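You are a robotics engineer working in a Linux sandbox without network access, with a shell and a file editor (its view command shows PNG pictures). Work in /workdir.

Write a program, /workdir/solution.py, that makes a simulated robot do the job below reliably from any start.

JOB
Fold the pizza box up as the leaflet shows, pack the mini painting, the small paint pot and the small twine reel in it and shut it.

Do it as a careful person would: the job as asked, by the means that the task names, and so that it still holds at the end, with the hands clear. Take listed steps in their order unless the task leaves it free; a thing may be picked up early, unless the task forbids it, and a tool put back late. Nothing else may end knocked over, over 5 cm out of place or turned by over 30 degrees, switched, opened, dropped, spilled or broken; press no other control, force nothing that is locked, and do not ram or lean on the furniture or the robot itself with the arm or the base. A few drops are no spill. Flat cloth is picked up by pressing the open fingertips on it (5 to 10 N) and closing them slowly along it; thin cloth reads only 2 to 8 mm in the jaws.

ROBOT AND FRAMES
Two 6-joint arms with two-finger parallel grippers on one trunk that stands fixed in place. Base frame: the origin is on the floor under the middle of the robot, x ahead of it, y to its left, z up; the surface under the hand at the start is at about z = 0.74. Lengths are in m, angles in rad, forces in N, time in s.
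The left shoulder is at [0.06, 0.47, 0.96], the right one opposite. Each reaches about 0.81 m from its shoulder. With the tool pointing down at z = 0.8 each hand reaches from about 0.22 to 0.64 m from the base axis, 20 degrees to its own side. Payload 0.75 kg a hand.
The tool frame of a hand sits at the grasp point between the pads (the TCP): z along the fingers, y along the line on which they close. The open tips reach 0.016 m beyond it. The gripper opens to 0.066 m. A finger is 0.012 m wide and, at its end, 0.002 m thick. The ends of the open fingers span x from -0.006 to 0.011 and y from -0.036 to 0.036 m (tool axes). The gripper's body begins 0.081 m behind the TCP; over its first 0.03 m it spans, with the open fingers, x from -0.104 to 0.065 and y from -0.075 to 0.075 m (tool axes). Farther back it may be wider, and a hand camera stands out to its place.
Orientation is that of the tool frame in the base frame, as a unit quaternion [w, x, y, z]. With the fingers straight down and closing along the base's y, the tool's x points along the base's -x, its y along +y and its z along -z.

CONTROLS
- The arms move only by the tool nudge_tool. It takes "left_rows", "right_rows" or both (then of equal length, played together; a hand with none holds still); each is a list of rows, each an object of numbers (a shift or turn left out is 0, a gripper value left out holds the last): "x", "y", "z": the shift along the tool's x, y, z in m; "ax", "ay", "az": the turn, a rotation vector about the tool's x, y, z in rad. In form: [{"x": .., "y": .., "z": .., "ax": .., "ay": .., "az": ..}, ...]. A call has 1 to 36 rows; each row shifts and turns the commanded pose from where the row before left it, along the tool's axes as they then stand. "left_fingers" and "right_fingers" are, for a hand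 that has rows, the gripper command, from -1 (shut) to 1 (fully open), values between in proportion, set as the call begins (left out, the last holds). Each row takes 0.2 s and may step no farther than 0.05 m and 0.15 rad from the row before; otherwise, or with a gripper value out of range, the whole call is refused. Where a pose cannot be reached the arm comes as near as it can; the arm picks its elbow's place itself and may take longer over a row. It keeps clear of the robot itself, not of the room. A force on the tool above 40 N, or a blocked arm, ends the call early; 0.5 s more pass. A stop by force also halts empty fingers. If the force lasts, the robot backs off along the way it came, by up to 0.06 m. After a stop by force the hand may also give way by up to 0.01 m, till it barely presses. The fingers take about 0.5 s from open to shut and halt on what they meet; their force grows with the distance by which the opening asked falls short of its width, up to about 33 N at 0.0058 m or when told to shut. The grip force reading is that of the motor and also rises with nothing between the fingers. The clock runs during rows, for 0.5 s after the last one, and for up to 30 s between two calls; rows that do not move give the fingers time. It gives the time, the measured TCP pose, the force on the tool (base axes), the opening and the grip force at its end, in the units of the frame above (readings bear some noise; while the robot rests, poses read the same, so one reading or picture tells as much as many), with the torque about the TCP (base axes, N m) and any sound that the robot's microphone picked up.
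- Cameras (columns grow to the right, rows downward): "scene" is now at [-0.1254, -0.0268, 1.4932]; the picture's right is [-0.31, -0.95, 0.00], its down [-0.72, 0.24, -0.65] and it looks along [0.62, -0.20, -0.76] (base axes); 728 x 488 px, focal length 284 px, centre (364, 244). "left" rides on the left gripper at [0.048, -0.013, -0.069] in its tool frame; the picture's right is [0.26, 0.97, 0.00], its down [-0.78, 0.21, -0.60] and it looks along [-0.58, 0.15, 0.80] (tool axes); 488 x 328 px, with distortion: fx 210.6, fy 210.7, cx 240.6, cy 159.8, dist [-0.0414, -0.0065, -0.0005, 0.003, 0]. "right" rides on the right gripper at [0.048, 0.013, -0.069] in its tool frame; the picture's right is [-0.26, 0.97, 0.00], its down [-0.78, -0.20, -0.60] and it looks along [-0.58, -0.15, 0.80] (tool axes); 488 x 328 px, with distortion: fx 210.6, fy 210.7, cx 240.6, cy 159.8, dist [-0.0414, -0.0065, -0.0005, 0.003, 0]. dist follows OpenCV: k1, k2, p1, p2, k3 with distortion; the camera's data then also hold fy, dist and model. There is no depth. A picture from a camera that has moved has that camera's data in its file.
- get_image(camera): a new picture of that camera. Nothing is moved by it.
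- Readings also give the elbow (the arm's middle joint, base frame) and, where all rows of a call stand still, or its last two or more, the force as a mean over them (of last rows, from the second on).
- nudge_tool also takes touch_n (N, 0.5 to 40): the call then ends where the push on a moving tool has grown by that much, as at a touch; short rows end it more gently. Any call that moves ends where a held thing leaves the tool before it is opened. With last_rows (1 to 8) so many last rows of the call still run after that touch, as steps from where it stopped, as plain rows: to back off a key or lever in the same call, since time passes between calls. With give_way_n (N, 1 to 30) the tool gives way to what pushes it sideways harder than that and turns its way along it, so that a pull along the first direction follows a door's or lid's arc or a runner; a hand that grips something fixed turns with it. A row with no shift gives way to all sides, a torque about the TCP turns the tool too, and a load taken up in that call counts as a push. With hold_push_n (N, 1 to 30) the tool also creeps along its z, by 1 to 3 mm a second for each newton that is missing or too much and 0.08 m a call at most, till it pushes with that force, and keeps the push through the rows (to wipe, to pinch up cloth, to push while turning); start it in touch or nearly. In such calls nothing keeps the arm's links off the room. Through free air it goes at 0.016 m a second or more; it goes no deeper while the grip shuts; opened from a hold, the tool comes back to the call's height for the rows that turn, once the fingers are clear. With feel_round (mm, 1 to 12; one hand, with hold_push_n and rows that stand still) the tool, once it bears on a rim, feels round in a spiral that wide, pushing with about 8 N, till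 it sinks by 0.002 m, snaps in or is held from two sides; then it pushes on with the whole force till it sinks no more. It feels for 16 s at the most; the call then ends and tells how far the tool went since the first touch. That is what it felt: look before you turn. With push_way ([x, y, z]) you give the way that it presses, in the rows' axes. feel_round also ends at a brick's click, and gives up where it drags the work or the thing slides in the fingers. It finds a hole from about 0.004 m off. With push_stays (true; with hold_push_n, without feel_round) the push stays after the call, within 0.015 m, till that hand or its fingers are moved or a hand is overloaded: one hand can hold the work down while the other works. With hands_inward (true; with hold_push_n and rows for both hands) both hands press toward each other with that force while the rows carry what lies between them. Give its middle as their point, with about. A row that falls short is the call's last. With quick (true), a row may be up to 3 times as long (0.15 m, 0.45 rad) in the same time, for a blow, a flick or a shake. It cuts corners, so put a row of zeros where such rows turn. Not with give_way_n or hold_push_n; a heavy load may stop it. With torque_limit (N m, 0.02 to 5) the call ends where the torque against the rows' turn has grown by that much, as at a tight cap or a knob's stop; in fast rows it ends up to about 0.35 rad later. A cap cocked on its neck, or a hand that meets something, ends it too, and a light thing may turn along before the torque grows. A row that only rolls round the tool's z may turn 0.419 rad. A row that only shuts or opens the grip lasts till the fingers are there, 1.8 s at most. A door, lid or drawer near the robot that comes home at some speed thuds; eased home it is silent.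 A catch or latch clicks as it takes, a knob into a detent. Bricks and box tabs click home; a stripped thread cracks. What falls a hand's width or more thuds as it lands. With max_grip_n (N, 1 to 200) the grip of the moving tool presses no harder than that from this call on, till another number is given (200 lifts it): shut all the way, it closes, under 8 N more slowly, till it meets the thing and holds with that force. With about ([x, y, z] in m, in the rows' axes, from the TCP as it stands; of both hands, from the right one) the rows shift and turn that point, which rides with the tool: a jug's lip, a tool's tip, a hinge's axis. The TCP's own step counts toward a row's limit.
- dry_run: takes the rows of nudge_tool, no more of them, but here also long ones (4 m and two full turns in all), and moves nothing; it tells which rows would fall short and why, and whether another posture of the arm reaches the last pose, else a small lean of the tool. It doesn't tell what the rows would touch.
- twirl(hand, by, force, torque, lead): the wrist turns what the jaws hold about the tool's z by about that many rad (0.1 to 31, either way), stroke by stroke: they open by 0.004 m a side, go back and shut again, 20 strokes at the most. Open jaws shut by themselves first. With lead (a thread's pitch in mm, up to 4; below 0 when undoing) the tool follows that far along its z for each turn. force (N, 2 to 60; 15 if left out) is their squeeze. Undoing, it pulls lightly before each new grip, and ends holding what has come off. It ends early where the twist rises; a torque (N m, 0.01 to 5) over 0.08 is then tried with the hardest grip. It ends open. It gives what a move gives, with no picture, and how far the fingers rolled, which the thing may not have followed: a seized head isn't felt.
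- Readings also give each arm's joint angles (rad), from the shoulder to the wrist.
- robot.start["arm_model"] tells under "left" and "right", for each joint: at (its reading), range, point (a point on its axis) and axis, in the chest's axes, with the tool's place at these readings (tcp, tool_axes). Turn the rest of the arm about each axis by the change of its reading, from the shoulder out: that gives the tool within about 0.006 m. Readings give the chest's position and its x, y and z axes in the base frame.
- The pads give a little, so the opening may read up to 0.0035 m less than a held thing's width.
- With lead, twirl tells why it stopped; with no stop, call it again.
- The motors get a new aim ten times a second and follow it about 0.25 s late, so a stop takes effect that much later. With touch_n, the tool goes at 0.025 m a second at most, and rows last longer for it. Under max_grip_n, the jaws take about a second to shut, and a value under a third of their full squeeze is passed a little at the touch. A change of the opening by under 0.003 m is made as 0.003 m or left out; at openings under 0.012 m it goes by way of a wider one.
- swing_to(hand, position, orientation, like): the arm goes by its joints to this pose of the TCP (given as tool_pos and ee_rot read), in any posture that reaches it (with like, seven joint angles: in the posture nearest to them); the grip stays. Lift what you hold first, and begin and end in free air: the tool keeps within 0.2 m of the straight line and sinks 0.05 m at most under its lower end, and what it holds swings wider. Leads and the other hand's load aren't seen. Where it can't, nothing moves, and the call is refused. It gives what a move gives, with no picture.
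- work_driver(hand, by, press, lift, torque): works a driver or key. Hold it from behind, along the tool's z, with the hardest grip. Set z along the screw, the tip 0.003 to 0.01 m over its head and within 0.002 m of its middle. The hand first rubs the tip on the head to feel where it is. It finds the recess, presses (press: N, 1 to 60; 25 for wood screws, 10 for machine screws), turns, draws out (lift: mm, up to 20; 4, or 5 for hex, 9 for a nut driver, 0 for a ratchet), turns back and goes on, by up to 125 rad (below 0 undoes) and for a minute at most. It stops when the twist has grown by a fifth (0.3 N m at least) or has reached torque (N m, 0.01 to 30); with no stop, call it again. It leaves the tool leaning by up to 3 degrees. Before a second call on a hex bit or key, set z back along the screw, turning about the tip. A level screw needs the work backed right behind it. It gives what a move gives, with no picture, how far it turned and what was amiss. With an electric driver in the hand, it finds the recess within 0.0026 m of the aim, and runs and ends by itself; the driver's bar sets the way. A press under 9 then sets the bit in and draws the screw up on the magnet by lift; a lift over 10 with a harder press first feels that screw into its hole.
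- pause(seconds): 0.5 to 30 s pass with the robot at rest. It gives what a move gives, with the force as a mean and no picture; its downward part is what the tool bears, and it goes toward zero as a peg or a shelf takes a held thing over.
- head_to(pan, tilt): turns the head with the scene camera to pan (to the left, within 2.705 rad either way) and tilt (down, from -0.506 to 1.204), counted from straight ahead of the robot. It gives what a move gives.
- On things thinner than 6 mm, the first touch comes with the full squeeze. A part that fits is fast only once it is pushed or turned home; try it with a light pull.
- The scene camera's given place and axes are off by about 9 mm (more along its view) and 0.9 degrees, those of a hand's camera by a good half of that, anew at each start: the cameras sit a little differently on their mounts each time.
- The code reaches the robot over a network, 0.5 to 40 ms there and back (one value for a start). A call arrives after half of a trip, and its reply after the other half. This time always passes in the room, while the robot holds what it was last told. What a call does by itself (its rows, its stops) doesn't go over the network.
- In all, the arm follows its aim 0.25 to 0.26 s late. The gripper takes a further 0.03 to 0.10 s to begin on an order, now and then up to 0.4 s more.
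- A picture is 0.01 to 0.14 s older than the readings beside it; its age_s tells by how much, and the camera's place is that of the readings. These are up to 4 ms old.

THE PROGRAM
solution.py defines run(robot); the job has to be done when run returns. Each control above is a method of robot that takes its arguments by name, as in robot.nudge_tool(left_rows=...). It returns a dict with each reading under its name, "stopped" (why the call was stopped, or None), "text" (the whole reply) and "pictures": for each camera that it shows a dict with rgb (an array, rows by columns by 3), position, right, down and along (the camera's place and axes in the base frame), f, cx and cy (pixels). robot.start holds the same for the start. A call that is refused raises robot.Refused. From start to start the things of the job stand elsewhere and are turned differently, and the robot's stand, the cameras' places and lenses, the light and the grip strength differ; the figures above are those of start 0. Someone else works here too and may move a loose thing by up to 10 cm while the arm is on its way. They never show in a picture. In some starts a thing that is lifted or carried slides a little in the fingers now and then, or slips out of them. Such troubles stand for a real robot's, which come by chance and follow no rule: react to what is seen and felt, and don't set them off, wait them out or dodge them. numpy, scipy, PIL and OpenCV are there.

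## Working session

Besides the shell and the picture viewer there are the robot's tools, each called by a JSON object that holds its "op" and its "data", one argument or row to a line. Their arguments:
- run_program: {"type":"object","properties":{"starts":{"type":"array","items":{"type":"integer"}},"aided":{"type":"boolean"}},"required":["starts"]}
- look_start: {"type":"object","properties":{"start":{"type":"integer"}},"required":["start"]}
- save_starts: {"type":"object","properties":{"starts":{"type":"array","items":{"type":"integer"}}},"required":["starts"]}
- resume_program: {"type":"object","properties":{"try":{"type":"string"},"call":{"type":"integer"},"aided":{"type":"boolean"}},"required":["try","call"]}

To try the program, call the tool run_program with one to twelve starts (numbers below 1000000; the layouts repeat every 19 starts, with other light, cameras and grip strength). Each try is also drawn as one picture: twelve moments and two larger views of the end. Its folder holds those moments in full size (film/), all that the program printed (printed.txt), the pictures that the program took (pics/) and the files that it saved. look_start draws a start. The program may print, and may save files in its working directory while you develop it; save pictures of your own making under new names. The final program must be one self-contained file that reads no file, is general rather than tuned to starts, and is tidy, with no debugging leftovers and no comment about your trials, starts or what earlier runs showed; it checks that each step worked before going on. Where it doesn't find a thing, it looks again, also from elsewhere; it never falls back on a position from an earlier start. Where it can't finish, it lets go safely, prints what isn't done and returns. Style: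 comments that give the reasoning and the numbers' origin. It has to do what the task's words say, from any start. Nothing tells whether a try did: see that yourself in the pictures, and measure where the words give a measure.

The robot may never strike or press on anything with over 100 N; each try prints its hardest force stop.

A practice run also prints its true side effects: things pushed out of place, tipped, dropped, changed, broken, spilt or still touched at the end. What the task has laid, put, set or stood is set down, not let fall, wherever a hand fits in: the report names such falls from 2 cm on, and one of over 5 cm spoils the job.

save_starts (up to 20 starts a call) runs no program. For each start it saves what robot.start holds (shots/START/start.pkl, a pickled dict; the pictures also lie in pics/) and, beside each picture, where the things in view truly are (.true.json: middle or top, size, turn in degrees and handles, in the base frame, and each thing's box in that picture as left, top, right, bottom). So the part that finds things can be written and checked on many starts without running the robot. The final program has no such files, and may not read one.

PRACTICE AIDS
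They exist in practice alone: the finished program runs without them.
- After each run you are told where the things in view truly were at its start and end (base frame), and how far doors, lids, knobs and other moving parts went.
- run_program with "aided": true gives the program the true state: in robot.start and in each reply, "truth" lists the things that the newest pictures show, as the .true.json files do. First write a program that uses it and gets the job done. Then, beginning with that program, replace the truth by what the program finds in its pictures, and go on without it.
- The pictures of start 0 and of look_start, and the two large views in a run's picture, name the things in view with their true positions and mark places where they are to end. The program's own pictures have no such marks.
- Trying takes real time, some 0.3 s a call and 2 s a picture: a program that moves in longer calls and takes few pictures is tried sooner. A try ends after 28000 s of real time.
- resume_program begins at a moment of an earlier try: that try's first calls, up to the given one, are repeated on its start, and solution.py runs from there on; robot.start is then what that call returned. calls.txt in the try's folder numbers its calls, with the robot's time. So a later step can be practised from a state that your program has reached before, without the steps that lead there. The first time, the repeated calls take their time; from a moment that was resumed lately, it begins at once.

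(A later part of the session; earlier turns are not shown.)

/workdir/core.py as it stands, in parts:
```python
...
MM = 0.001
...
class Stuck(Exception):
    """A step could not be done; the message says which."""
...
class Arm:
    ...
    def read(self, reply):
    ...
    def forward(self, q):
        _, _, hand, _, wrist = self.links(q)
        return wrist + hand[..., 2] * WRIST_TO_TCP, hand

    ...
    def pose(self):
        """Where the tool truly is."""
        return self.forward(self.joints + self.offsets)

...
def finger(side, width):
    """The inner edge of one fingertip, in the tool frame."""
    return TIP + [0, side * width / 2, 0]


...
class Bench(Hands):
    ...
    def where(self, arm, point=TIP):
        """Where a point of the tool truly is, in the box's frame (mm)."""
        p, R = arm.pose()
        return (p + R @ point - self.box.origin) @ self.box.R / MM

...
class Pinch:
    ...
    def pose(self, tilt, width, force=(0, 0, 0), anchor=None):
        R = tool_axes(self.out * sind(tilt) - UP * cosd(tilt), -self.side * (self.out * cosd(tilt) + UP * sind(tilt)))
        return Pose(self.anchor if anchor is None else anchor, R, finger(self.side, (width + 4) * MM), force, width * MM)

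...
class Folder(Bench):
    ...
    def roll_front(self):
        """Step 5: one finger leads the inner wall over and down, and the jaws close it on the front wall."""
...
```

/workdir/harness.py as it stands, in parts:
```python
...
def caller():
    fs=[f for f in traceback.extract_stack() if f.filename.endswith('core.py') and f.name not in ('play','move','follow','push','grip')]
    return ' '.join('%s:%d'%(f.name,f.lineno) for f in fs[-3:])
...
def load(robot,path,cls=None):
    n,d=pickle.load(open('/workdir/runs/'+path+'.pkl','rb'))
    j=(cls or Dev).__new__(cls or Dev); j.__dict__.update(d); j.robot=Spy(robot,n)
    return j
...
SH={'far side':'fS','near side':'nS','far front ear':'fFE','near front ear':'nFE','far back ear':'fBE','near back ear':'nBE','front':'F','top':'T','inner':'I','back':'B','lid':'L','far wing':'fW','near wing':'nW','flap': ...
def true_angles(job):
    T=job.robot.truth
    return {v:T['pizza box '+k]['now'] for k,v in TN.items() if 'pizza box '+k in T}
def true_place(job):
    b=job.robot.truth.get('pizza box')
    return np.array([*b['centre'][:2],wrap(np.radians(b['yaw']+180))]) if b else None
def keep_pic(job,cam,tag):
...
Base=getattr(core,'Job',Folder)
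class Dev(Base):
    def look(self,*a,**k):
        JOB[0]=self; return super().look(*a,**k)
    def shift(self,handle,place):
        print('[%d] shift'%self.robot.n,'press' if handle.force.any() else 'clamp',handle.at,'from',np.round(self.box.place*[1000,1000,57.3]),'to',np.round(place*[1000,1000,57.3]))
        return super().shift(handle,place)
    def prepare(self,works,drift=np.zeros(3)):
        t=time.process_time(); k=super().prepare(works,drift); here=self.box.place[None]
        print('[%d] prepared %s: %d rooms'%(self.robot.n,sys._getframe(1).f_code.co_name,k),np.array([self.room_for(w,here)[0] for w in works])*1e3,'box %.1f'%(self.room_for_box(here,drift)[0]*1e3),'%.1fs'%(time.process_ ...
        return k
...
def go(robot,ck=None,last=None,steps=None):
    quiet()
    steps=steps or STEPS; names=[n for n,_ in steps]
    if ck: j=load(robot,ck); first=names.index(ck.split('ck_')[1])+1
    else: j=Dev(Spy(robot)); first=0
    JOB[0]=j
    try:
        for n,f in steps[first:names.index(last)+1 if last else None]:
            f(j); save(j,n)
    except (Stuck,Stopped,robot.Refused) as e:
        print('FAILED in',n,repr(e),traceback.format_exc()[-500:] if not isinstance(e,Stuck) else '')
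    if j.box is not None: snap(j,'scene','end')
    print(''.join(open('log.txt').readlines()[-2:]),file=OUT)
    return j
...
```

```bash
cd /workdir && f(){ grep -v "^\[[0-9]*\] look [rl-]  |" $1 | grep -v "prepared fold_up" | sed -e 's/stopped in row/row/; s/the force on the tool passed its limit at/F/; s/(the readings.*@/@/; s/; the commanded pose.*@/@/; s/ play [0-9]*//; s/ [0-9.]*s$//; s/err \[[^]]*\]//' | cut -c1-150; }; f runs/076_start3/log.txt; echo; f runs/076_start12/log.txt
```

```text
CHECKPOINT cal call 37 t=87 real 35 cpu 7
[37] shift press [-40.   0.   3.] from [ 411. -155.    8.] to [ 312. -112.    8.]
[61] look r fS=13 fFE=-0 fBE=-1 | at [ 311. -112.   13.]  share 0.96
[74] look r fS=36 fFE=0 fBE=-1 | at [ 295. -118.   13.]  share 0.98
   [86] right hand out of reach, approached as far as the arm can: row 4 (row 4: joint 6 at its end (1 is at the shoulder); short by 0.007 m and 0.07 
   [87] right hand out of reach, approached as far as the arm can: row 1 (row 1: joint 6 at its end (1 is at the shoulder); short by 0.011 m and 0.035
   [88] right hand out of reach, approached as far as the arm can: row 1 (row 1: joint 6 at its end (1 is at the shoulder); short by 0.004 m and 0.017
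[100] look r fS=53 fFE=0 fBE=-1 | at [ 290. -114.   11.]  share 0.96
[100] shift press [0. 0. 3.] from [ 290. -114.   11.] to [ 312. -112.   11.]
   [122] STOPPED row 1 (right hand): the held thing left the tool@ fold:1403 close_on:1400 step:1354
[133] look r fS=78 fFE=-1 fBE=-2 | at [ 313. -110.   11.]  share 0.97
[156] look r fS=86 fFE=-11 fBE=-12 | at [ 307. -111.   11.]  share 0.96
CHECKPOINT fs call 156 t=242 real 110 cpu 13
[156] shift clamp [91.6  0.  28. ] from [ 307. -111.   11.] to [ 392. -208.  -28.]
[181] look r nS=7(-5) nFE=1 nBE=2 | at [ 390. -208.  -27.]  share 0.97
   [189] STOPPED row 1 (right hand): the held thing left the tool@ fold_up:1466 leave:1418 step:1354
[194] look r nS=33(-3) nFE=1 nBE=1 | at [ 402. -219.  -29.]  share 0.96
   [206] STOPPED row 1 (right hand): the held thing left the tool@ fold:1403 close_on:1400 step:1354
[218] look r nS=76 nFE=-3 nBE=-3 | at [ 407. -221.  -29.]  share 0.92
   [228] STOPPED row 1 (right hand): F 40 N @ fold_up:1465 flatten:1409 step:1354
[236] look r nS=80 nFE=-7 nBE=-8 | at [ 416. -224.  -29.]  share 0.93
[236] shift clamp [91.6  0.  28. ] from [ 416. -224.  -29.] to [ 392. -220.  -28.]
   [259] STOPPED row 1 (right hand): F 40 N @ fold_up:1465 flatten:1409 step:1354
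[268] look r nS=82 nFE=-8 nBE=-8 | at [ 401. -223.  -29.]  share 0.94
   [278] STOPPED row 1 (right hand): F 40 N @ fold_up:1465 flatten:1409 step:1354
[288] look r nS=84 nFE=-11 nBE=-11 | at [ 410. -229.  -30.]  share 0.94
[288] shift clamp [91.6  0.  28. ] from [ 410. -229.  -30.] to [ 392. -232.  -28.]
   [311] STOPPED row 1 (right hand): F 45 N @ fold_up:1465 flatten:1409 step:1354
[321] look r nS=84 nFE=-13 nBE=-13 | at [ 401. -235.  -29.]  share 0.96
CHECKPOINT ns call 321 t=457 real 218 cpu 27
[321] shift clamp [91.6  0.  28. ] from [ 401. -235.  -29.] to [ 440. -112.  -16.]
[341] prepared fold_ear: 0 rooms [18.2  5.9] box 11.3
[356] look r nBE=91 | at [ 438. -111.  -16.]  share 0.91
CHECKPOINT e1 call 356 t=513 real 246 cpu 30
[364] prepared fold_ear: 0 rooms [17.5  5.9] box 10.9
[379] look r fS=82 fBE=93(+3) | at [ 439. -111.  -16.]  share 0.90
CHECKPOINT e2 call 379 t=545 real 263 cpu 32
[379] shift clamp [91.6  0.  28. ] from [ 439. -111.  -16.] to [ 352. -184.  -16.]
[390] look - fS=88 | at [ 352. -183.  -16.]  share 0.98
[398] prepared fold_ear: 0 rooms [20.6  5.9] box 50.9
[413] look r fS=78 fFE=87 | at [ 349. -181.  -17.]  share 0.96
CHECKPOINT e3 call 413 t=600 real 290 cpu 36
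[413] shift clamp [91.6  0.  28. ] from [ 349. -181.  -17.] to [ 456. -124.   -8.]
[424] look - fS=88 | at [ 456. -126.   -8.]  share 0.98
[432] prepared fold_ear: 0 rooms [20.1  5.9] box 18.9
[447] look r nFE=3 | at [ 469. -126.   -3.]  share 0.98
[447] shift clamp [-91.6   0.   28. ] from [ 469. -126.   -3.] to [ 456. -124.   -8.]
[458] look - nS=85 | at [ 459. -124.   -7.]  share 0.98
[466] prepared fold_ear: 0 rooms [20.2  5.9] box 16.7
[481] look r nS=80 nFE=3 | at [ 472. -124.   -3.]  share 0.97
[481] shift clamp [-91.6   0.   28. ] from [ 472. -124.   -3.] to [ 456. -124.   -8.]
[492] look - nS=85 | at [ 459. -124.   -8.]  share 0.98
[500] prepared fold_ear: 0 rooms [20.   5.9] box 15.4
[515] look r nS=76 nFE=4 | at [ 474. -124.   -4.]  share 0.96
[515] shift clamp [-91.6   0.   28. ] from [ 474. -124.   -4.] to [ 456. -124.   -8.]
[526] look - nS=85 | at [ 460. -125.   -8.]  share 0.98
[534] prepared fold_ear: 0 rooms [20.   5.9] box 14.6
[549] look r nS=79 nFE=4 | at [ 475. -126.   -4.]  share 0.97
FAILED in e4 Stuck('the near front ear does not stay in') 
[550] end fS=86 nS=79 fFE=88 nFE=3 fBE=90 nBE=92 [ 481. -122.   -3.]

CHECKPOINT cal call 37 t=93 real 38 cpu 6
[53] look r fS=0 fFE=-0 fBE=0 | at [ 362. -107.  -14.]  share 0.97
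[66] look r fS=1 fFE=-0 fBE=-1 | at [ 359. -107.  -15.]  share 0.99
[79] look r fS=10 fFE=0 fBE=-0 | at [ 357. -108.  -15.]  share 0.97
[93] look r fS=30 fFE=0 fBE=-1 | at [ 342. -106.  -15.]  share 0.98
[116] look r fS=75 fFE=-1 fBE=0 | at [ 336. -106.  -15.]  share 0.97
[138] look r fS=87 fFE=-13 fBE=-13 | at [ 330. -105.  -14.]  share 0.96
CHECKPOINT fs call 138 t=229 real 102 cpu 12
[138] shift clamp [91.6  0.  28. ] from [ 330. -105.  -14.] to [ 400. -220.   -4.]
[164] look r nS=0 nFE=1 nBE=1 | at [ 403. -219.   -5.]  share 0.97
[177] look r nS=0 nFE=1 nBE=1 | at [ 407. -219.   -4.]  share 0.98
[191] look r nS=2 nFE=-0 nBE=1 | at [ 410. -219.   -4.]  share 0.97
   [198] STOPPED row 6 (right hand): F 40 N @ fold_up:1459 loosen:1375 step:1354
[203] look r nS=3(-3) nFE=1 nBE=2 | at [ 414. -220.   -4.]  share 0.97
[217] look r nS=10(-3) nFE=-0 nBE=2 | at [ 418. -220.   -4.]  share 0.96
[231] look r nS=32(-3) nFE=-1 nBE=2 | at [ 428. -223.   -4.]  share 0.95
[231] shift clamp [91.6  0.  28. ] from [ 428. -223.   -4.] to [ 400. -232.   -8.]
   [248] STOPPED row 1 (right hand): F 40 N @ fold:1403 close_on:1400 step:1354
[254] look r nS=32(-3) nFE=1 nBE=2 | at [ 399. -231.   -8.]  share 0.96
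[278] look r nS=74 nFE=-1 nBE=0 | at [ 402. -230.   -8.]  share 0.93
   [290] STOPPED row 1 (right hand): F 40 N @ fold_up:1465 flatten:1409 step:1354
[300] look r nS=80 nFE=-9 nBE=-9 | at [ 417. -231.   -9.]  share 0.97
[300] shift clamp [91.6  0.  28. ] from [ 417. -231.   -9.] to [ 400. -232.   -8.]
   [324] STOPPED row 1 (right hand): F 40 N @ fold_up:1465 flatten:1409 step:1354
[334] look r nS=83 nFE=-11 nBE=-12 | at [ 414. -233.   -9.]  share 0.97
[334] shift clamp [91.6  0.  28. ] from [ 414. -233.   -9.] to [ 400. -232.   -8.]
   [356] STOPPED row 1 (right hand): F 40 N @ flatten:1407 close_on:1400 step:1354
[365] look r nS=83 nFE=-11 nBE=-11 | at [ 411. -234.   -9.]  share 0.94
   [378] STOPPED row 1 (right hand): F 40 N @ fold_up:1465 flatten:1409 step:1354
[387] look r nS=84 nFE=-15 nBE=-14 | at [ 423. -236.   -9.]  share 0.95
[387] shift clamp [91.6  0.  28. ] from [ 423. -236.   -9.] to [ 400. -232.   -8.]
   [410] STOPPED row 1 (right hand): F 45 N @ fold_up:1465 flatten:1409 step:1354
[420] look r nS=85 nFE=-18 nBE=-18 | at [ 414. -233.  -10.]  share 0.96
CHECKPOINT ns call 420 t=599 real 288 cpu 35
[430] prepared fold_ear: 0 rooms [8.3 8.3] box 12.2
[445] look r nBE=93 | at [ 413. -232.   -9.]  share 0.92
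CHECKPOINT e1 call 445 t=641 real 308 cpu 37
[453] prepared fold_ear: 1 rooms [11.6 12.7] box 11.7
[468] look r fS=82 fBE=94 | at [ 414. -230.   -9.]  share 0.90
CHECKPOINT e2 call 468 t=674 real 326 cpu 39
[468] shift clamp [91.6  0.  28. ] from [ 414. -230.   -9.] to [ 360. -208.  -12.]
[479] look - fS=88 | at [ 361. -207.  -12.]  share 0.99
[487] prepared fold_ear: 0 rooms [20.5 18.6] box 51.3
[502] look r fS=80 fFE=89 | at [ 359. -206.  -12.]  share 0.95
CHECKPOINT e3 call 502 t=731 real 355 cpu 42
[502] shift clamp [91.6  0.  28. ] from [ 359. -206.  -12.] to [ 416. -160.   -8.]
[513] look - fS=87 | at [ 415. -161.   -8.]  share 0.98
[521] prepared fold_ear: 0 rooms [16.6  5.9] box 11.6
[536] look r nS=78(+9)!! nFE=-4(-6) | at [ 434. -162.   -2.]  share 0.84
[539] look l nS=67 | at [ 435. -162.   -2.]  share 0.94
[544] prepared fold_ear: 0 rooms [15.9  5.9] box 7.0
[559] look r nS=77 nFE=62(-27)!! | at [ 436. -164.   -1.]  share 0.97
[562] look l nFE=63(-26)!! | at [ 436. -164.   -1.]  share 0.96
[566] look r nFE=65(-24)!! | at [ 436. -164.   -1.]  share 0.95
[567] prepared fold_ear: 0 rooms [14.8  5.9] box 8.3
[582] look r nFE=116(+22)!! | at [ 436. -163.   -1.]  share 0.97
CHECKPOINT e4 call 582 t=846 real 422 cpu 48
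[585] look r nFE=115(+22)!! | at [ 436. -163.   -1.]  share 0.93
[589] look l nFE=115(+21)!! | at [ 436. -163.   -1.]  share 0.92
[590] prepared raise_front: 0 rooms [13.4] box 8.5
[603] look l nFE=114(+21)!! F=-2 T=1 I=1 | at [ 436. -166.   -0.]  share 0.93
[606] look r nFE=114(+20)!! | at [ 436. -166.   -0.]  share 0.92
[610] look l nFE=113(+19)!! | at [ 436. -166.   -0.]  share 0.92
[611] prepared raise_front: 0 rooms [12.7] box 8.2
[624] look l nFE=113(+19)!! F=-1 T=2 I=1 | at [ 436. -167.   -0.]  share 0.91
[627] look r nFE=111(+17)!! | at [ 436. -167.   -0.]  share 0.93
[631] look l nFE=106(+12)!! | at [ 436. -167.   -0.]  share 0.90
[632] prepared raise_front: 0 rooms [12.3] box 8.9
[645] look l nFE=99(+6) F=37(-3) T=4 I=4(+3) | at [ 439. -171.   -1.]  share 0.89
CHECKPOINT rf call 645 t=938 real 470 cpu 54
[645] shift clamp [-91.6   0.   28. ] from [ 439. -171.   -1.] to [ 344. -112.    0.]
[650] look r nFE=98(+4) | at [ 439. -171.   -0.]  share 0.89
[657] look - nS=86 F=34(-4) | at [ 345. -112.   -0.]  share 0.96
[661] look r F=34(-4) | at [ 345. -112.   -0.]  share 0.95
[665] look l nFE=98(+4) F=34(-4) I=6(+5) | at [ 345. -111.   -0.]  share 0.94
[666] prepared roll_front: 0 rooms [10.8] box 54.3
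[684] look l nFE=95(+7) F=46(-3) T=45(+9)!! I=39(-8)!! | at [ 343. -108.    0.]  share 0.90
[687] look r nFE=95(+7) T=44(+8)!! I=39(-9)!! | at [ 343. -108.    0.]  share 0.96
[691] look l nFE=95(+7) T=44(+8)!! I=40(-8) | at [ 343. -109.    0.]  share 0.95
[692] prepared roll_front: 0 rooms [10.5] box 51.7
   [697] STOPPED row 2 (left hand): the held thing left the tool@ roll_front:1584
[710] look l nS=88 nFE=95(+7) F=73(+25)!! T=68(+48)!! I=56(-28)!! B=0(-8) L=0(-4) | at [ 362. -106.   -4.]  share 0.42
[715] look - nFE=95(+7) F=90(+57)!! T=96(+79)!! I=79 B=0(-4) | at [368. 293. -20.]  share 0.09
[716] look - nFE=96(+7) F=90(+57)!! T=96(+79)!! I=79 B=0(-4) | at [364. 282. -20.]  share 0.11
FAILED in roll Stuck('the box is not as it should look') 
[717] end fS=87 nS=87 fFE=88 nFE=88 fBE=91 nBE=91 F=33 T=17 I=80 B=4 [290. 422.   1.]
```

```bash
cd /workdir && cat > lg.sh <<'E'
#!/bin/bash
# brief log
grep -v "^\[[0-9]*\] look [rl-]  |" runs/$1/log.txt | grep -v "prepared fold_up" | sed -e 's/stopped in row/row/; s/the force on the tool passed its limit at/F/; s/(the readings.*@/@/; s/; the commanded pose.*@/@/; s/ play [0-9]*//; s/ [0-9.]*s$//; s/err \[[^]]*\]//; s/  */ /g' | cut -c1-${2:-150}
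E
chmod +x lg.sh; ./lg.sh 076_start13
```

```text
CHECKPOINT cal call 37 t=85 real 36 cpu 6
[52] look r fS=10 fFE=-0 fBE=1 | at [ 382. -133. -4.] share 0.98
[69] look r fS=31 fFE=0 fBE=-2 | at [ 367. -136. -4.] share 0.98
[92] look r fS=76 fFE=-0 fBE=-1 | at [ 362. -135. -4.] share 0.98
[114] look r fS=86 fFE=-10 fBE=-11 | at [ 351. -135. -3.] share 0.94
CHECKPOINT fs call 114 t=184 real 84 cpu 11
[114] shift clamp [91.6 0. 28. ] from [ 351. -135. -3.] to [ 392. -220. -20.]
[140] look r nS=6(-4) nFE=1 nBE=1 | at [ 399. -218. -20.] share 0.94
 [148] STOPPED row 1 (right hand): the held thing left the tool@ fold_up:1466 leave:1418 step:1354
[153] look r nS=30(-3) nFE=1 nBE=0 | at [ 410. -225. -21.] share 0.94
[177] look r nS=72 nFE=-0 nBE=0 | at [ 414. -224. -21.] share 0.92
[177] shift clamp [91.6 0. 28. ] from [ 414. -224. -21.] to [ 392. -232. -20.]
 [200] STOPPED row 1 (right hand): F 40 N @ fold_up:1465 flatten:1409 step:1354
[210] look r nS=79 nFE=-3 nBE=-3 | at [ 413. -241. -23.] share 0.92
[210] shift clamp [91.6 0. 28. ] from [ 413. -241. -23.] to [ 400. -256. -20.]
 [234] STOPPED row 1 (right hand): F 48 N @ fold_up:1465 flatten:1409 step:1354
[244] look r nS=83 nFE=-9 nBE=-9 | at [ 413. -258. -22.] share 0.94
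[244] shift clamp [91.6 0. 28. ] from [ 413. -258. -22.] to [ 400. -256. -20.]
 [267] STOPPED row 1 (right hand): F 40 N @ fold_up:1465 flatten:1409 step:1354
[276] look r nS=84 nFE=-14 nBE=-14 | at [ 417. -259. -22.] share 0.96
[276] shift clamp [91.6 0. 28. ] from [ 417. -259. -22.] to [ 400. -256. -20.]
 [300] STOPPED row 3 (right hand): F 40 N @ fold_up:1465 flatten:1409 step:1354
[310] look r nS=87 nFE=-29 nBE=-30 | at [ 414. -259. -22.] share 0.96
CHECKPOINT ns call 310 t=451 real 215 cpu 27
[310] shift clamp [91.6 0. 28. ] from [ 414. -259. -22.] to [ 408. -112. -12.]
[330] prepared fold_ear: 0 rooms [20.7 5.9] box 19.7
[345] look r nS=81 nBE=93 | at [ 407. -111. -12.] share 0.93
CHECKPOINT e1 call 345 t=508 real 243 cpu 31
[353] prepared fold_ear: 0 rooms [22. 5.9] box 20.0
[368] look r fS=82 fBE=95 | at [ 407. -110. -12.] share 0.94
CHECKPOINT e2 call 368 t=540 real 261 cpu 32
[368] shift clamp [91.6 0. 28. ] from [ 407. -110. -12.] to [ 328. -160. -20.]
[379] look - fS=88 | at [ 327. -158. -20.] share 0.97
[387] prepared fold_ear: 0 rooms [22.1 6.3] box 22.7
[402] look r fS=73 fFE=93 | at [ 312. -155. -24.] share 0.96
CHECKPOINT e3 call 402 t=598 real 289 cpu 36
[402] shift clamp [91.6 0. 28. ] from [ 312. -155. -24.] to [ 424. -148. -8.]
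[413] look - fS=86 | at [ 422. -143. -8.] share 0.97
[421] prepared fold_ear: 0 rooms [18.6 5.9] box 18.3
[436] look r nFE=90 | at [ 425. -144. -7.] share 0.97
CHECKPOINT e4 call 436 t=652 real 317 cpu 39
[444] prepared raise_front: 0 rooms [18.1] box 18.2
[457] look l F=-2 T=2 I=0 | at [ 425. -145. -7.] share 0.96
[465] prepared raise_front: 0 rooms [18.] box 17.3
[478] look l F=-1 T=1 I=-1 | at [ 425. -145. -6.] share 0.96
[486] prepared raise_front: 0 rooms [18.] box 18.0
[499] look l F=0 T=2 I=2 | at [ 424. -146. -6.] share 0.96
[507] prepared raise_front: 0 rooms [18.] box 19.3
[520] look l F=36(-3) T=8 I=5(+4) | at [ 424. -147. -6.] share 0.93
CHECKPOINT rf call 520 t=770 real 382 cpu 47
[520] shift clamp [91.6 0. 28. ] from [ 424. -147. -6.] to [ 312. -124. -8.]
[539] prepared roll_front: 0 rooms [10.9] box 15.5
[557] look l nS=75(-13)!! F=48(-3) T=48(+41)!! I=46 | at [ 310. -121. -7.] share 0.85
[560] look r nS=85(-3) T=44(+37)!! I=41(-4) | at [ 309. -121. -7.] share 0.92
[565] prepared roll_front: 0 rooms [11.1] box 15.1
 [570] STOPPED row 2 (left hand): the held thing left the tool@ roll_front:1584
[582] look l nS=82(-6) F=65(+17)!! T=66(+46)!! I=52(-13)!! B=0(-4) | at [ 335. -127. -11.] share 0.50
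[587] look - F=42(-5) T=47(+27)!! I=38(-27)!! | at [ 310. -136. -6.] share 0.94
[587] shift clamp [91.6 0. 28. ] from [ 310. -136. -6.] to [384. -40. 0.]
[590] look r F=42(-4) T=47(+20)!! I=38(-18)!! | at [ 310. -136. -6.] share 0.89
[597] look - T=47(+20)!! I=38(-18)!! | at [386. -39. -1.] share 0.95
[600] look r F=42(-4) T=47(+20)!! I=38(-18)!! | at [386. -39. -1.] share 0.94
[604] look l T=45(+18)!! I=39(-17)!! | at [386. -39. -1.] share 0.94
[605] prepared roll_front: 0 rooms [18.9] box 25.0
 [610] STOPPED row 2 (left hand): the held thing left the tool@ roll_front:1584
[623] look l F=45(-5) T=50(+22)!! I=38(-20)!! | at [386. -53. -1.] share 0.96
[627] look r F=46(-5) T=51(+22)!! I=39(-19)!! | at [386. -52. -1.] share 0.94
[632] look l T=49(+20)!! I=38(-19)!! | at [386. -52. -1.] share 0.94
[633] prepared roll_front: 0 rooms [18.1] box 41.2
 [638] STOPPED row 2 (left hand): the held thing left the tool@ roll_front:1584
 [639] STOPPED row 2 (left hand): the held thing left the tool@ roll_front:1584
[651] look l F=48(-3) T=39(+12)!! I=34(-11)!! | at [388. -76. -3.] share 0.85
FAILED in roll Stuck('the inner wall does not stay rolled over') 
[652] end fS=86 nS=88 fFE=88 nFE=89 fBE=92 nBE=91 F=50 T=28 I=44 [385. -78. -3.]
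```

```bash
cd /workdir && wc -l old/*.py && grep -n "^def \|^class " old/ops.py && sed -n '/^def roll/,/^def [a-qs-z]/p' old/ops.py | head -90
```

```text
  734 old/core.py
   89 old/harness.py
  318 old/ops.py
 1141 total
2:def sync_truth(j):
11:def line(j,a,tag):
14:def pinch_width(L,d,th,t):
19:def pinch_plan(L,d,rest,tmax,upto):
29:class Stopped(Exception): pass
30:def resync(j,a): j.swing(a,*a.forward(a.joints+0))
31:class Pinch:
72:def wall(j,a,crease,out,L,key,s=1,verbose=True,want=68,upto=141):
88:def shift(j,a,s,to,lean=-10):
97:def tool(j,lean,closing):
101:def at(j,p,R,w=0,s=0): return B(j,*p)-R@(TIP+[0,s*w/2,0]),R
102:def go_over(j,a,pose,w=None,h=0.10):
105:def hold(j,a,u,v,R,N=21):
108:def release(j,a,h=0.09):
110:def dr(a): return np.array([cosd(a),sind(a)])
111:def roll_point(F,th,r): return np.array([96.4,1.5])+48.2*dr(F)+6*dr(F+th/2)+r*dr(F+th)+1.5*dr(F+th-90)
112:def angs(j,keys,cams=('scene','left','right')):
121:def lip(j,a):
129:def pry(j,l,side=-10):
141:def raise_front(j,l,side=-10):
147:def roll(j,l,side=-5):
157:def flatten(j,a,crease,out,L,key,s=1,keys=None,steps=((36,22),(36,17),(33,14))):
170:def ear(j,a,s,e,key,lean=0):
183:def roll2(j,l,side=-5,verbose=True):
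200:def flatten2(j,a,crease,out,L,key,s=1,rest=74,steps=((36,22,0),(28,22,0),(18,22,8),(8,22,16),(3,22,22))):
214:class Pinch2:
265:def wall2(j,a,crease,out,L,key,want,upto=141,r=0,verbose=True):
273:def lid_point(Bk,L,r,off=0):
276:def pitched(j,axis,closing):
279:def lift_lid(j,a,P,to=50):
288:def sweep(j,a,path,s,tag):
291:def stop_front(j,l,w=0.012,lean=40,N=9):
295:def lift_lid(j,a,P,to=58):
304:def fork(j,a,path,w,tag,step=0.012):
307:def lean_on(j,a,path,w,tag,step=0.012,N=0):
318:def say(j,tag): print(tag,angs(j,['B','L','P','fW','nW']),j.robot.truth.get('pizza box',{}).get('centre'),j.robot.truth.get('pizza box',{}).get('tilt'))
def roll_point(F,th,r): return np.array([96.4,1.5])+48.2*dr(F)+6*dr(F+th/2)+r*dr(F+th)+1.5*dr(F+th-90)
def angs(j,keys,cams=('scene','left','right')):
def roll(j,l,side=-5):
    def P(F,th,r,lean,w,off=0):
        v,z=roll_point(F,th,r)+off*dr(F+th-90); return at(j,(0,v,z),tool(j,(side,lean),(0,1,0)),w*MM,-1)
    go_over(j,l,P(40,10,42,40,56,15),0.056,0.12); j.move(l,[P(40,10,42,40,56,15),P(55,22,42,40,56),P(72,28,42,35,56)],step=0.008); print(angs(j,'FTI'))
    for F,th,r,lean,w in ((86,35,42,30,56),(86,60,42,22,56),(87,80,42,16,56),(88,95,42,10,52),(90,110,42,4,46),(91,125,41,0,41),(90,138,40,0,35),(90,150,39,0,28),(90,162,38,0,20),(90,172,38,0,14),(90,180,38,0,8)):
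        j.move(l,[P(F,th,r,lean,w)],w*MM,step=0.006,turn=0.05); print((F,th,w),angs(j,['F','T','I','fS','fFE','nS','nFE']),np.round(j.robot.last['left_contact_force']),'w %.0f g %.0f'%(l.width*1e3,j.robot.last['left_grip_force']),(inB(j,l.pose()[0])-inB(j,l.forward(l.goal)[0])).round())
        if th in (95,138,180): keep_pic(j,j.robot.get_image(camera='scene')['pictures']['scene'],'th%d'%th,'scene')
    j.grip(l,0); print('shut',angs(j,['F','T','I','fS','fFE']),l.width)
    j.grip(l,0.03); release(j,l); print('rest',angs(j,['F','T','I','fS','fFE']))

def flatten(j,a,crease,out,L,key,s=1,keys=None,steps=((36,22),(36,17),(33,14))):
def roll2(j,l,side=-5,verbose=True):
    def R(lean): return tool(j,(side,lean),(0,1,0))
    def pt(w): return TIP-[0,w*MM/2,0]
    def P(F,th,r,lean,w,off=0):
        v,z=roll_point(F,th,r)+off*dr(F+th-90); return at(j,(0,v,z),R(lean),w*MM,-1)
    def say(tag): print(tag,angs(j,['F','T','I','fS','fFE','nS','nFE']),np.round(j.robot.last['left_contact_force']),'w %.0f g %.0f'%(l.width*1e3,j.robot.last['left_grip_force']),'P',tips(j,l)[1].round())
    go_over(j,l,P(40,10,42,40,56,15),0.056,0.12); j.move(l,[P(40,10,42,40,56,15),P(55,22,42,40,56),P(72,28,42,35,56)],step=0.008); say('up')
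    j.move(l,[P(86,35,42,30,56),P(86,60,42,22,56),P(87,80,42,16,56)],step=0.008); say('80')
    for F,th,r,lean,w,f in ((88,95,42,10,52,4),(90,110,42,4,48,6),(90,125,43,0,46,7),(90,135,45,0,44,7)):
        v,z=roll_point(F,th,r); q=l.pressing(B(j,0,v,z),R(lean),pt(w),D(j,0,*(f*dr(F+th+90)*[0.3,1])),l.goal)
        j.play({l:[q,q]},{l:w*MM}); say(th)
    for w,z,f in ((44,8,7),(36,6,5),(28,6,4),(20,6,3),(12,6,3),(0,6,3)):
        q=l.pressing(B(j,0,99,z),R(0),TIP+[0,max(w,9)*MM/2,0],D(j,0,0,-f),l.goal)
        j.play({l:[q,q]},{l:w*MM}); say(w)
    keep_pic(j,j.robot.get_image(camera='scene')['pictures']['scene'],'shut','scene')
    j.grip(l,0.03); release(j,l); print('rest',angs(j,['F','T','I','fS','fFE']))

def flatten2(j,a,crease,out,L,key,s=1,rest=74,steps=((36,22,0),(28,22,0),(18,22,8),(8,22,16),(3,22,22))):
```

View /workdir/runs/076_start13/sheet.png

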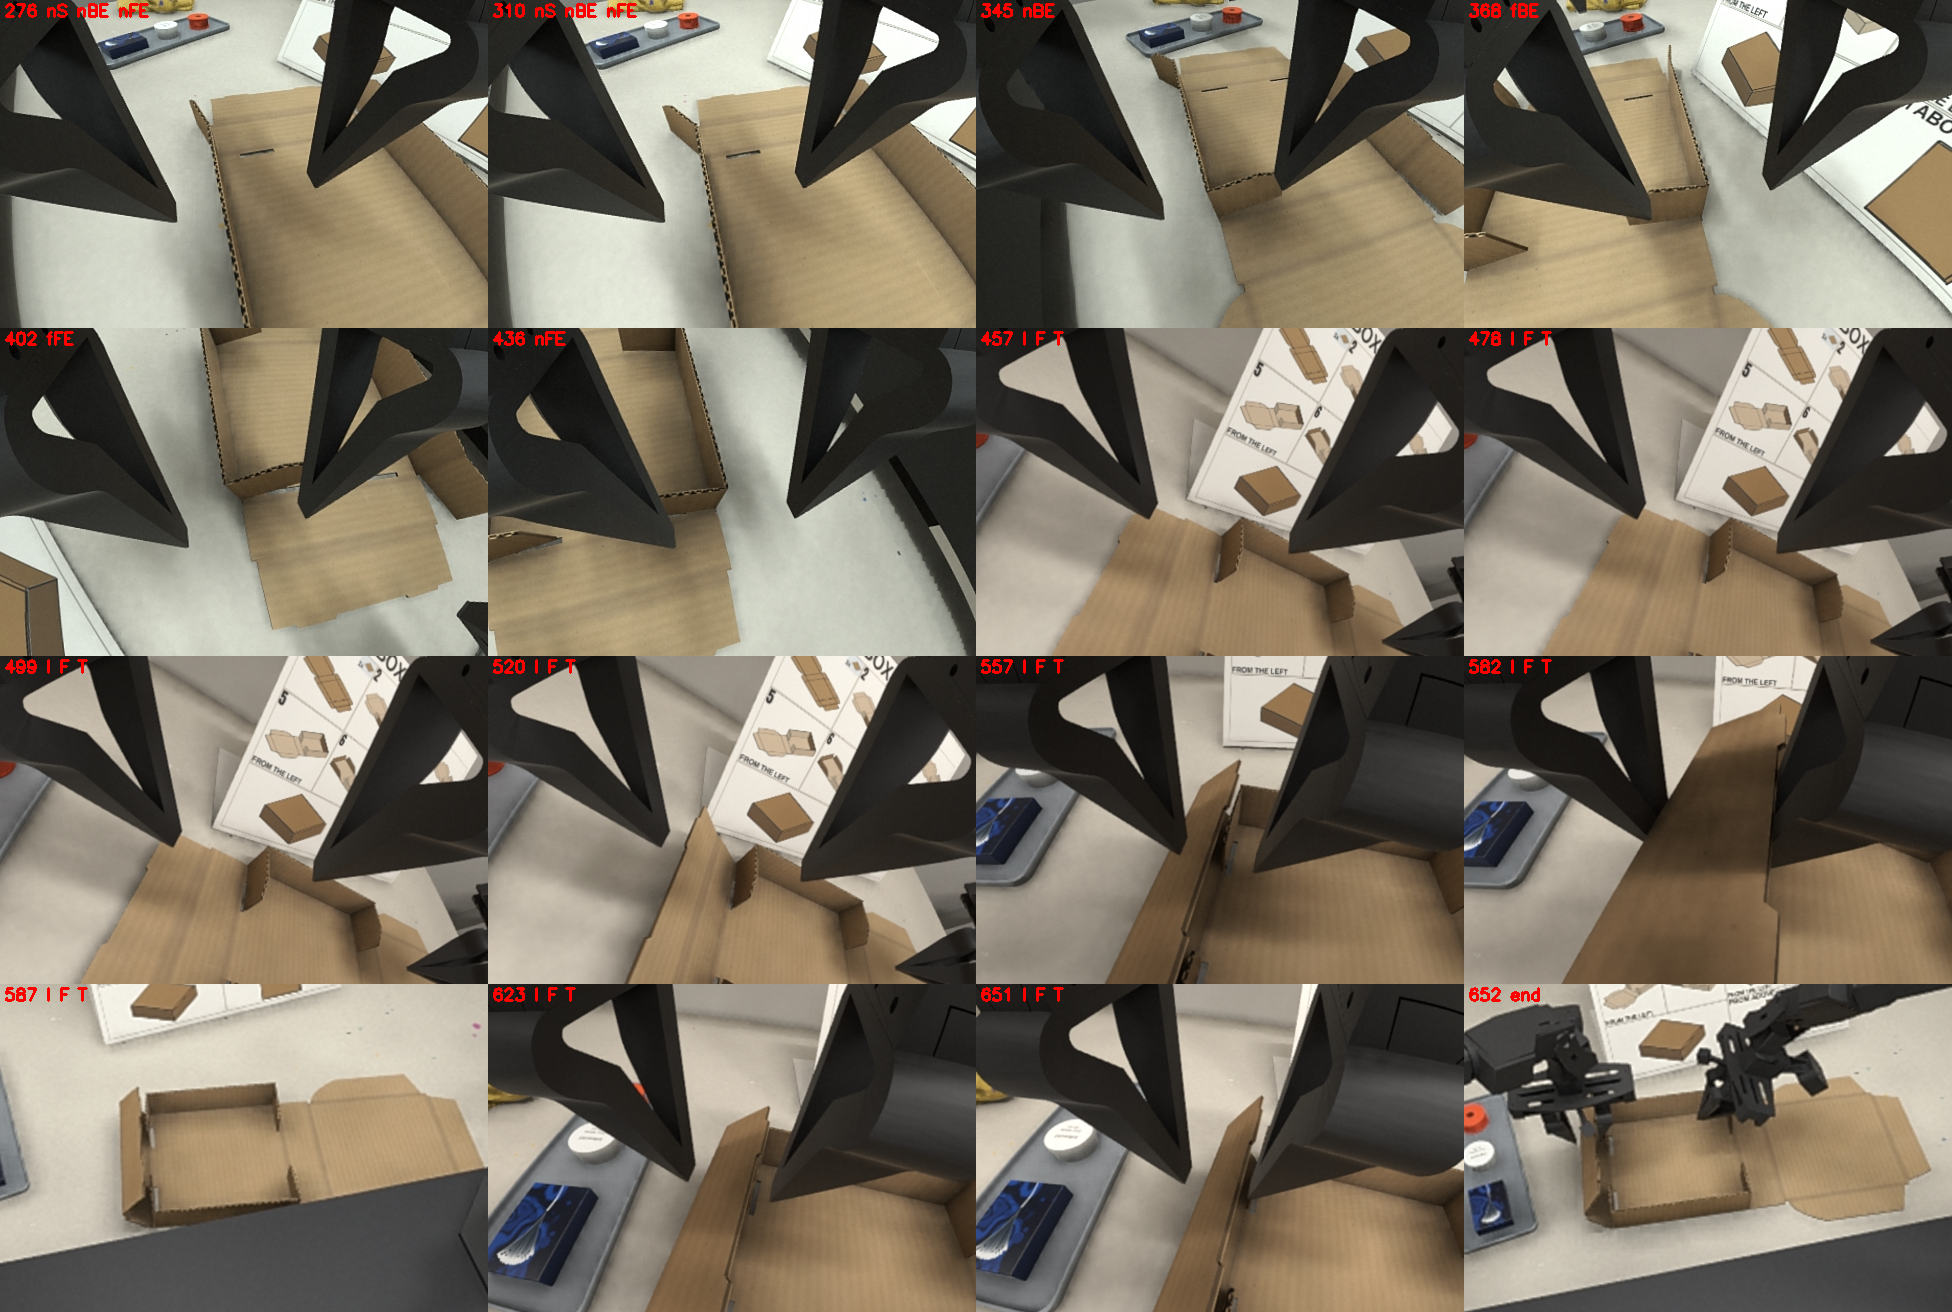

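```bash
cd /workdir && python3 - <<'E'
s=open('harness.py').read()
s=s.replace('''class Dev(Base):
''','''TRACE=[None]
class Dev(Base):
    def play(self,arm,*a,**k):
        try: return super().play(arm,*a,**k)
        finally:
            c=caller()
            if TRACE[0] and TRACE[0](arm,c): trace(self,arm,c.split()[-1])
''')
s+='''
def trace(j,a,tag):
    L=j.robot.last; t=[j.where(a,finger(s,a.width)) for s in (1,-1)]; n=j.robot.n
    gp,gR=a.forward(a.goal); miss=(a.pose()[0]-gp)@j.box.R/MM
    old=true_angles(j)
    for c in CAMS:
        c=a.name if c=='hand' else c
        j.robot.get_image(camera=c); keep_pic(j,c,tag)
    tp=true_place(j); d=np.r_[(tp[:2]-j.box.place[:2])@j.box.R[:2,:2]*1e3,np.degrees(tp[2]-j.box.place[2])]+(j.gauge*0 if getattr(j,'gauge',None) is not None else 0)
    print(f'  [{n}]',tag,a.name[0],np.round(t[0]),np.round(t[1]),'miss',np.round(miss),'w%.0f'%(a.width*1e3),'F',np.round(j.box.R.T@np.array(L[a.name+'_contact_force'])),'g%.0f'%L[a.name+'_grip_force'],'|',' '.join('%s=%.0f'%(SH[k],v) for k,v in true_angles(j).items() if abs(v-old.get(k,0))>1.5),'box',np.round(d),'z%.0f'%((j.robot.truth['pizza box']['centre'][2]-0.741)*1e3))
CAMS=['scene']
def find_ck(robot):
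    import glob,re
    for f in sorted(glob.glob('/workdir/runs/*/log.txt'),reverse=True):
        for m in re.finditer(r'CHECKPOINT (\\w+) call (\\d+) t=(\\d+)',open(f).read()):
            if abs(int(m[3])-robot.start['time'])<0.6:
                p=f.split('/')[-2]+'/ck_'+m[1]
                a=pickle.load(open('/workdir/runs/'+p+'.pkl','rb'))[1]['arms']['right']
                if np.abs(a.forward(a.joints)[0]-robot.start['right_tool_pos']).max()<0.003: return p
    raise SystemExit('no checkpoint')
'''
s=s.replace("    if ck: j=load(robot,ck);","    if robot.start['time']>1 and not ck: ck=find_ck(robot); print('from',ck)\n    if ck: j=load(robot,ck);")
open('harness.py','w').write(s)
E
cat > solution.py <<'E'
import sys; sys.path.insert(0,'/workdir')
from harness import *
import harness
def once(j):
    j.look_at_front0=j.look_at_front
    def stop():
        j.look_at_front0(); raise Stuck('enough')
    j.look_at_front=stop; j.roll_front()
def run(robot):
    TRACE[0]=lambda a,c: a.name=='left' and 'roll_front' in c and 'prepare' not in c and 'approach' not in c
    go(robot,steps=[('rf',None),('roll',once)])
E
```

```text
(no output)
```

{"op": "resume_program", "data": {
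  "try": "076_start13",
  "call": 520,
  "aided": true
}}

```text
start 13: the program ran to its end; ended at 825 s after 51 calls; force stops 4, the hardest at 48 N; side effects: none; picture: runs/077_start13/film.png
truly, at the start (base frame, m): pizza box middle [0.385, -0.135, 0.741], turned 176.0 degrees; mini painting middle [0.361, 0.185, 0.752], turned 99.0 degrees; pizza box inside top [0.385, -0.137, 0.743], turned 176.0 degrees; small paint pot middle [0.45, 0.2, 0.754], turned 99.0 degrees; small twine reel middle [0.527, 0.213, 0.754], turned 99.0 degrees; pizza box right side middle [0.27, -0.127, 0.741], turned to 0.0 degrees (shut 90.0, open 0.0); pizza box front wall middle [0.393, -0.014, 0.741], turned to -0.0 degrees (shut 90.0, open 0.0); pizza box right front ear middle [0.278, -0.005, 0.741], turned to -0.0 degrees (shut 90.0, open 0.0); pizza box right back ear middle [0.262, -0.247, 0.741], turned to 0.0 degrees (shut 90.0, open 0.0); pizza box back wall middle [0.377, -0.255, 0.741], turned to -0.0 degrees (shut 90.0, open 0.0); kit tray middle [0.44, 0.198, 0.745], turned 99.0 degrees; pizza box wall top middle [0.395, 0.013, 0.741], turned to -0.0 degrees (shut 90.0, open 0.0); pizza box left side middle [0.501, -0.143, 0.741], turned to 0.0 degrees (shut 90.0, open 0.0); pizza box inner wall middle [0.397, 0.04, 0.741], turned to 0.0 degrees (shut 90.0, open 0.0); pizza box left front ear middle [0.509, -0.02, 0.741], turned to -0.0 degrees (shut 90.0, open 0.0); pizza box left back ear middle [0.493, -0.262, 0.741], turned to 0.0 degrees (shut 90.0, open 0.0)
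truly, at the end (base frame, m): pizza box middle [0.308, -0.123, 0.741], turned 173.0 degrees; mini painting middle [0.361, 0.185, 0.752], turned 99.0 degrees; pizza box inside top [0.308, -0.125, 0.743], turned 173.0 degrees; small paint pot middle [0.45, 0.2, 0.754], turned 99.0 degrees; pizza box inner wall middle [0.322, -0.012, 0.803], turned to 48.6 degrees (shut 90.0, open 0.0); pizza box front wall middle [0.322, -0.012, 0.76], turned to 49.8 degrees (shut 90.0, open 0.0); pizza box left front ear middle [0.383, -0.038, 0.767], turned to 88.7 degrees (shut 90.0, open 0.0); pizza box right front ear middle [0.257, -0.023, 0.766], turned to 89.2 degrees (shut 90.0, open 0.0); pizza box left back ear middle [0.362, -0.223, 0.767], turned to 93.1 degrees (shut 90.0, open 0.0); pizza box right back ear middle [0.232, -0.207, 0.766], turned to 91.7 degrees (shut 90.0, open 0.0); pizza box back wall middle [0.293, -0.243, 0.742], turned to 0.2 degrees (shut 90.0, open 0.0); pizza box left side middle [0.4, -0.135, 0.766], turned to 86.4 degrees (shut 90.0, open 0.0); pizza box right side middle [0.217, -0.112, 0.766], turned to 88.5 degrees (shut 90.0, open 0.0); pizza box lid middle [0.279, -0.358, 0.742], turned to -0.3 degrees (shut 90.0, open 0.0); pizza box left lid wing middle [0.384, -0.374, 0.742], turned to 0.1 degrees (shut 90.0, open 0.0); pizza box right lid wing middle [0.174, -0.348, 0.742], turned to 0.2 degrees (shut 90.0, open 0.0)
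truly, parts that move: pizza box right side turns from 90 (shut) to 0 (open) degrees: 0 at the start, 0 to 155 on the way, 88.5 at the end; pizza box front wall turns from 90 (shut) to 0 (open) degrees: -0 at the start, -2 to 91.3 on the way, 49.8 at the end; pizza box right front ear turns from 90 (shut) to 0 (open) degrees: -0 at the start, -56.3 to 167.5 on the way, 89.2 at the end; pizza box right back ear turns from 90 (shut) to 0 (open) degrees: 0 at the start, -56.2 to 172 on the way, 91.7 at the end; pizza box back wall turns from 90 (shut) to 0 (open) degrees: -0 at the start, -0.4 to 0.4 on the way, 0.2 at the end; pizza box wall top turns from 90 (shut) to 0 (open) degrees: -0 at the start, -0.1 to 97.5 on the way, 18.2 at the end; pizza box left side turns from 90 (shut) to 0 (open) degrees: 0 at the start, 0 to 148.6 on the way, 86.4 at the end; pizza box inner wall turns from 90 (shut) to 0 (open) degrees: 0 at the start, -1.6 to 109.6 on the way, 48.6 at the end
FAILED in roll Stuck('enough') 
[571] end fS=86 nS=88 fFE=89 nFE=89 fBE=93 nBE=92 F=50 T=40 I=49 [ 308. -123.   -7.]
```

```bash
cd /workdir; ls runs | tail -2; cat runs/077*/log.txt
```

```text
076_start3
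077_start13
from 076_start13/ck_rf
[520] shift clamp [91.6  0.  28. ] from [ 424. -147.   -6.] to [ 312. -124.   -8.]
[524] look r  | at [ 424. -147.   -6.] err [-0.2  0.7  0.1] play 1 share 0.93 0.3s
[531] look -  | at [ 311. -124.   -7.] err [-0.5  0.  -0. ] play 0 share 0.94 0.3s
[534] look r  | at [ 310. -124.   -7.] err [-0.6 -0.2 -0. ] play 1 share 0.94 0.3s
[538] look l  | at [ 310. -124.   -7.] err [-0.7 -0.1 -0. ] play 1 share 0.88 0.3s
[539] prepared roll_front: 0 rooms [10.8] box 15.3 2.7s
  [542] roll_front:1582 l [  3. 112.  51.] [ 2. 58. 66.] miss [2. 3. 1.] w56 F [-6. 10.  4.] g0 | nS=81 fFE=111 nFE=103 F=91 T=56 I=14 box [-0. -1. -1.] z0
  [544] roll_front:1584 l [  3. 107.  46.] [ 2. 56. 54.] miss [2. 4. 1.] w52 F [-5. 10.  7.] g0 | nS=86 fFE=108 nFE=104 T=71 box [-0. -1. -1.] z0
  [546] roll_front:1584 l [  2. 103.  41.] [ 2. 56. 44.] miss [2. 4. 4.] w47 F [-7. 11. 12.] g0 | fS=90 nS=89 fFE=105 T=77 I=24 box [-0. -1. -1.] z0
  [548] roll_front:1584 l [  2. 105.  32.] [ 2. 58. 32.] miss [2. 3. 3.] w48 F [-5.  8.  9.] g0 | fS=92 nS=92 fFE=99 nFE=99 T=83 I=37 box [-0. -1. -1.] z0
  [550] roll_front:1584 l [ -0. 109.  16.] [ 0. 65. 15.] miss [ 0.  7. -6.] w44 F [ 3. -4.  4.] g1 | fS=90 fFE=90 nFE=90 F=89 T=98 I=47 box [-0. -1. -1.] z0
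  [552] roll_front:1584 l [ -5. 101.   3.] [-5. 56.  3.] miss [-5.  1. -5.] w44 F [-6.  8.  4.] g4 | F=84 T=84 I=33 box [-0. -1. -1.] z0
  [554] roll_front:1584 l [ -5. 102.   3.] [-5. 63.  3.] miss [-5.  1. -3.] w39 F [  9. -15.  -3.] g19 | fS=87 F=81 T=40 I=84 box [-0. -1. -1.] z0
  [556] roll_front:1584 l [ -5. 101.   3.] [-5. 65.  3.] miss [-5. -2. -3.] w36 F [  8. -15.  -0.] g30 | I=106 box [-0. -1. -1.] z0
  [558] roll_front:1584 l [ -6. 101.   3.] [-6. 65.  3.] miss [-6. -6. -3.] w36 F [ 11. -21.  -5.] g29 |  box [-0. -1. -1.] z0
  [560] roll_front:1584 l [ -8. 102.   3.] [-7. 67.  3.] miss [-7. -8. -3.] w36 F [ 12. -21.  -5.] g29 |  box [-1.  0.  0.] z0
  [562] roll_front:1584 l [ -8. 103.   3.] [-8. 68.  3.] miss [-8. -9. -3.] w35 F [ 11. -21.  -5.] g29 |  box [-1.  0.  0.] z0
  [564] roll_front:1585 l [ -9. 104.   3.] [-8. 68.  3.] miss [-9. -8. -3.] w35 F [ 10. -21.  -9.] g28 |  box [-2.  1.  0.] z0
  [566] withdraw:1185 l [ -1. 113.  76.] [-1. 77. 76.] miss [-1.  1. -2.] w36 F [ 1. -1. -4.] g0 | fS=86 F=50 I=48 box [-2.  1.  0.] z0
[570] look l nS=66(-23)!! F=47(-3) T=45(+4) I=39(-10)!! | at [ 311. -121.   -7.] err [ 0.8 -0.8 -0.4] play 1 share 0.91 1.1s
FAILED in roll Stuck('enough') 
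[571] end fS=86 nS=88 fFE=89 nFE=89 fBE=93 nBE=92 F=50 T=40 I=49 [ 308. -123.   -7.]
```

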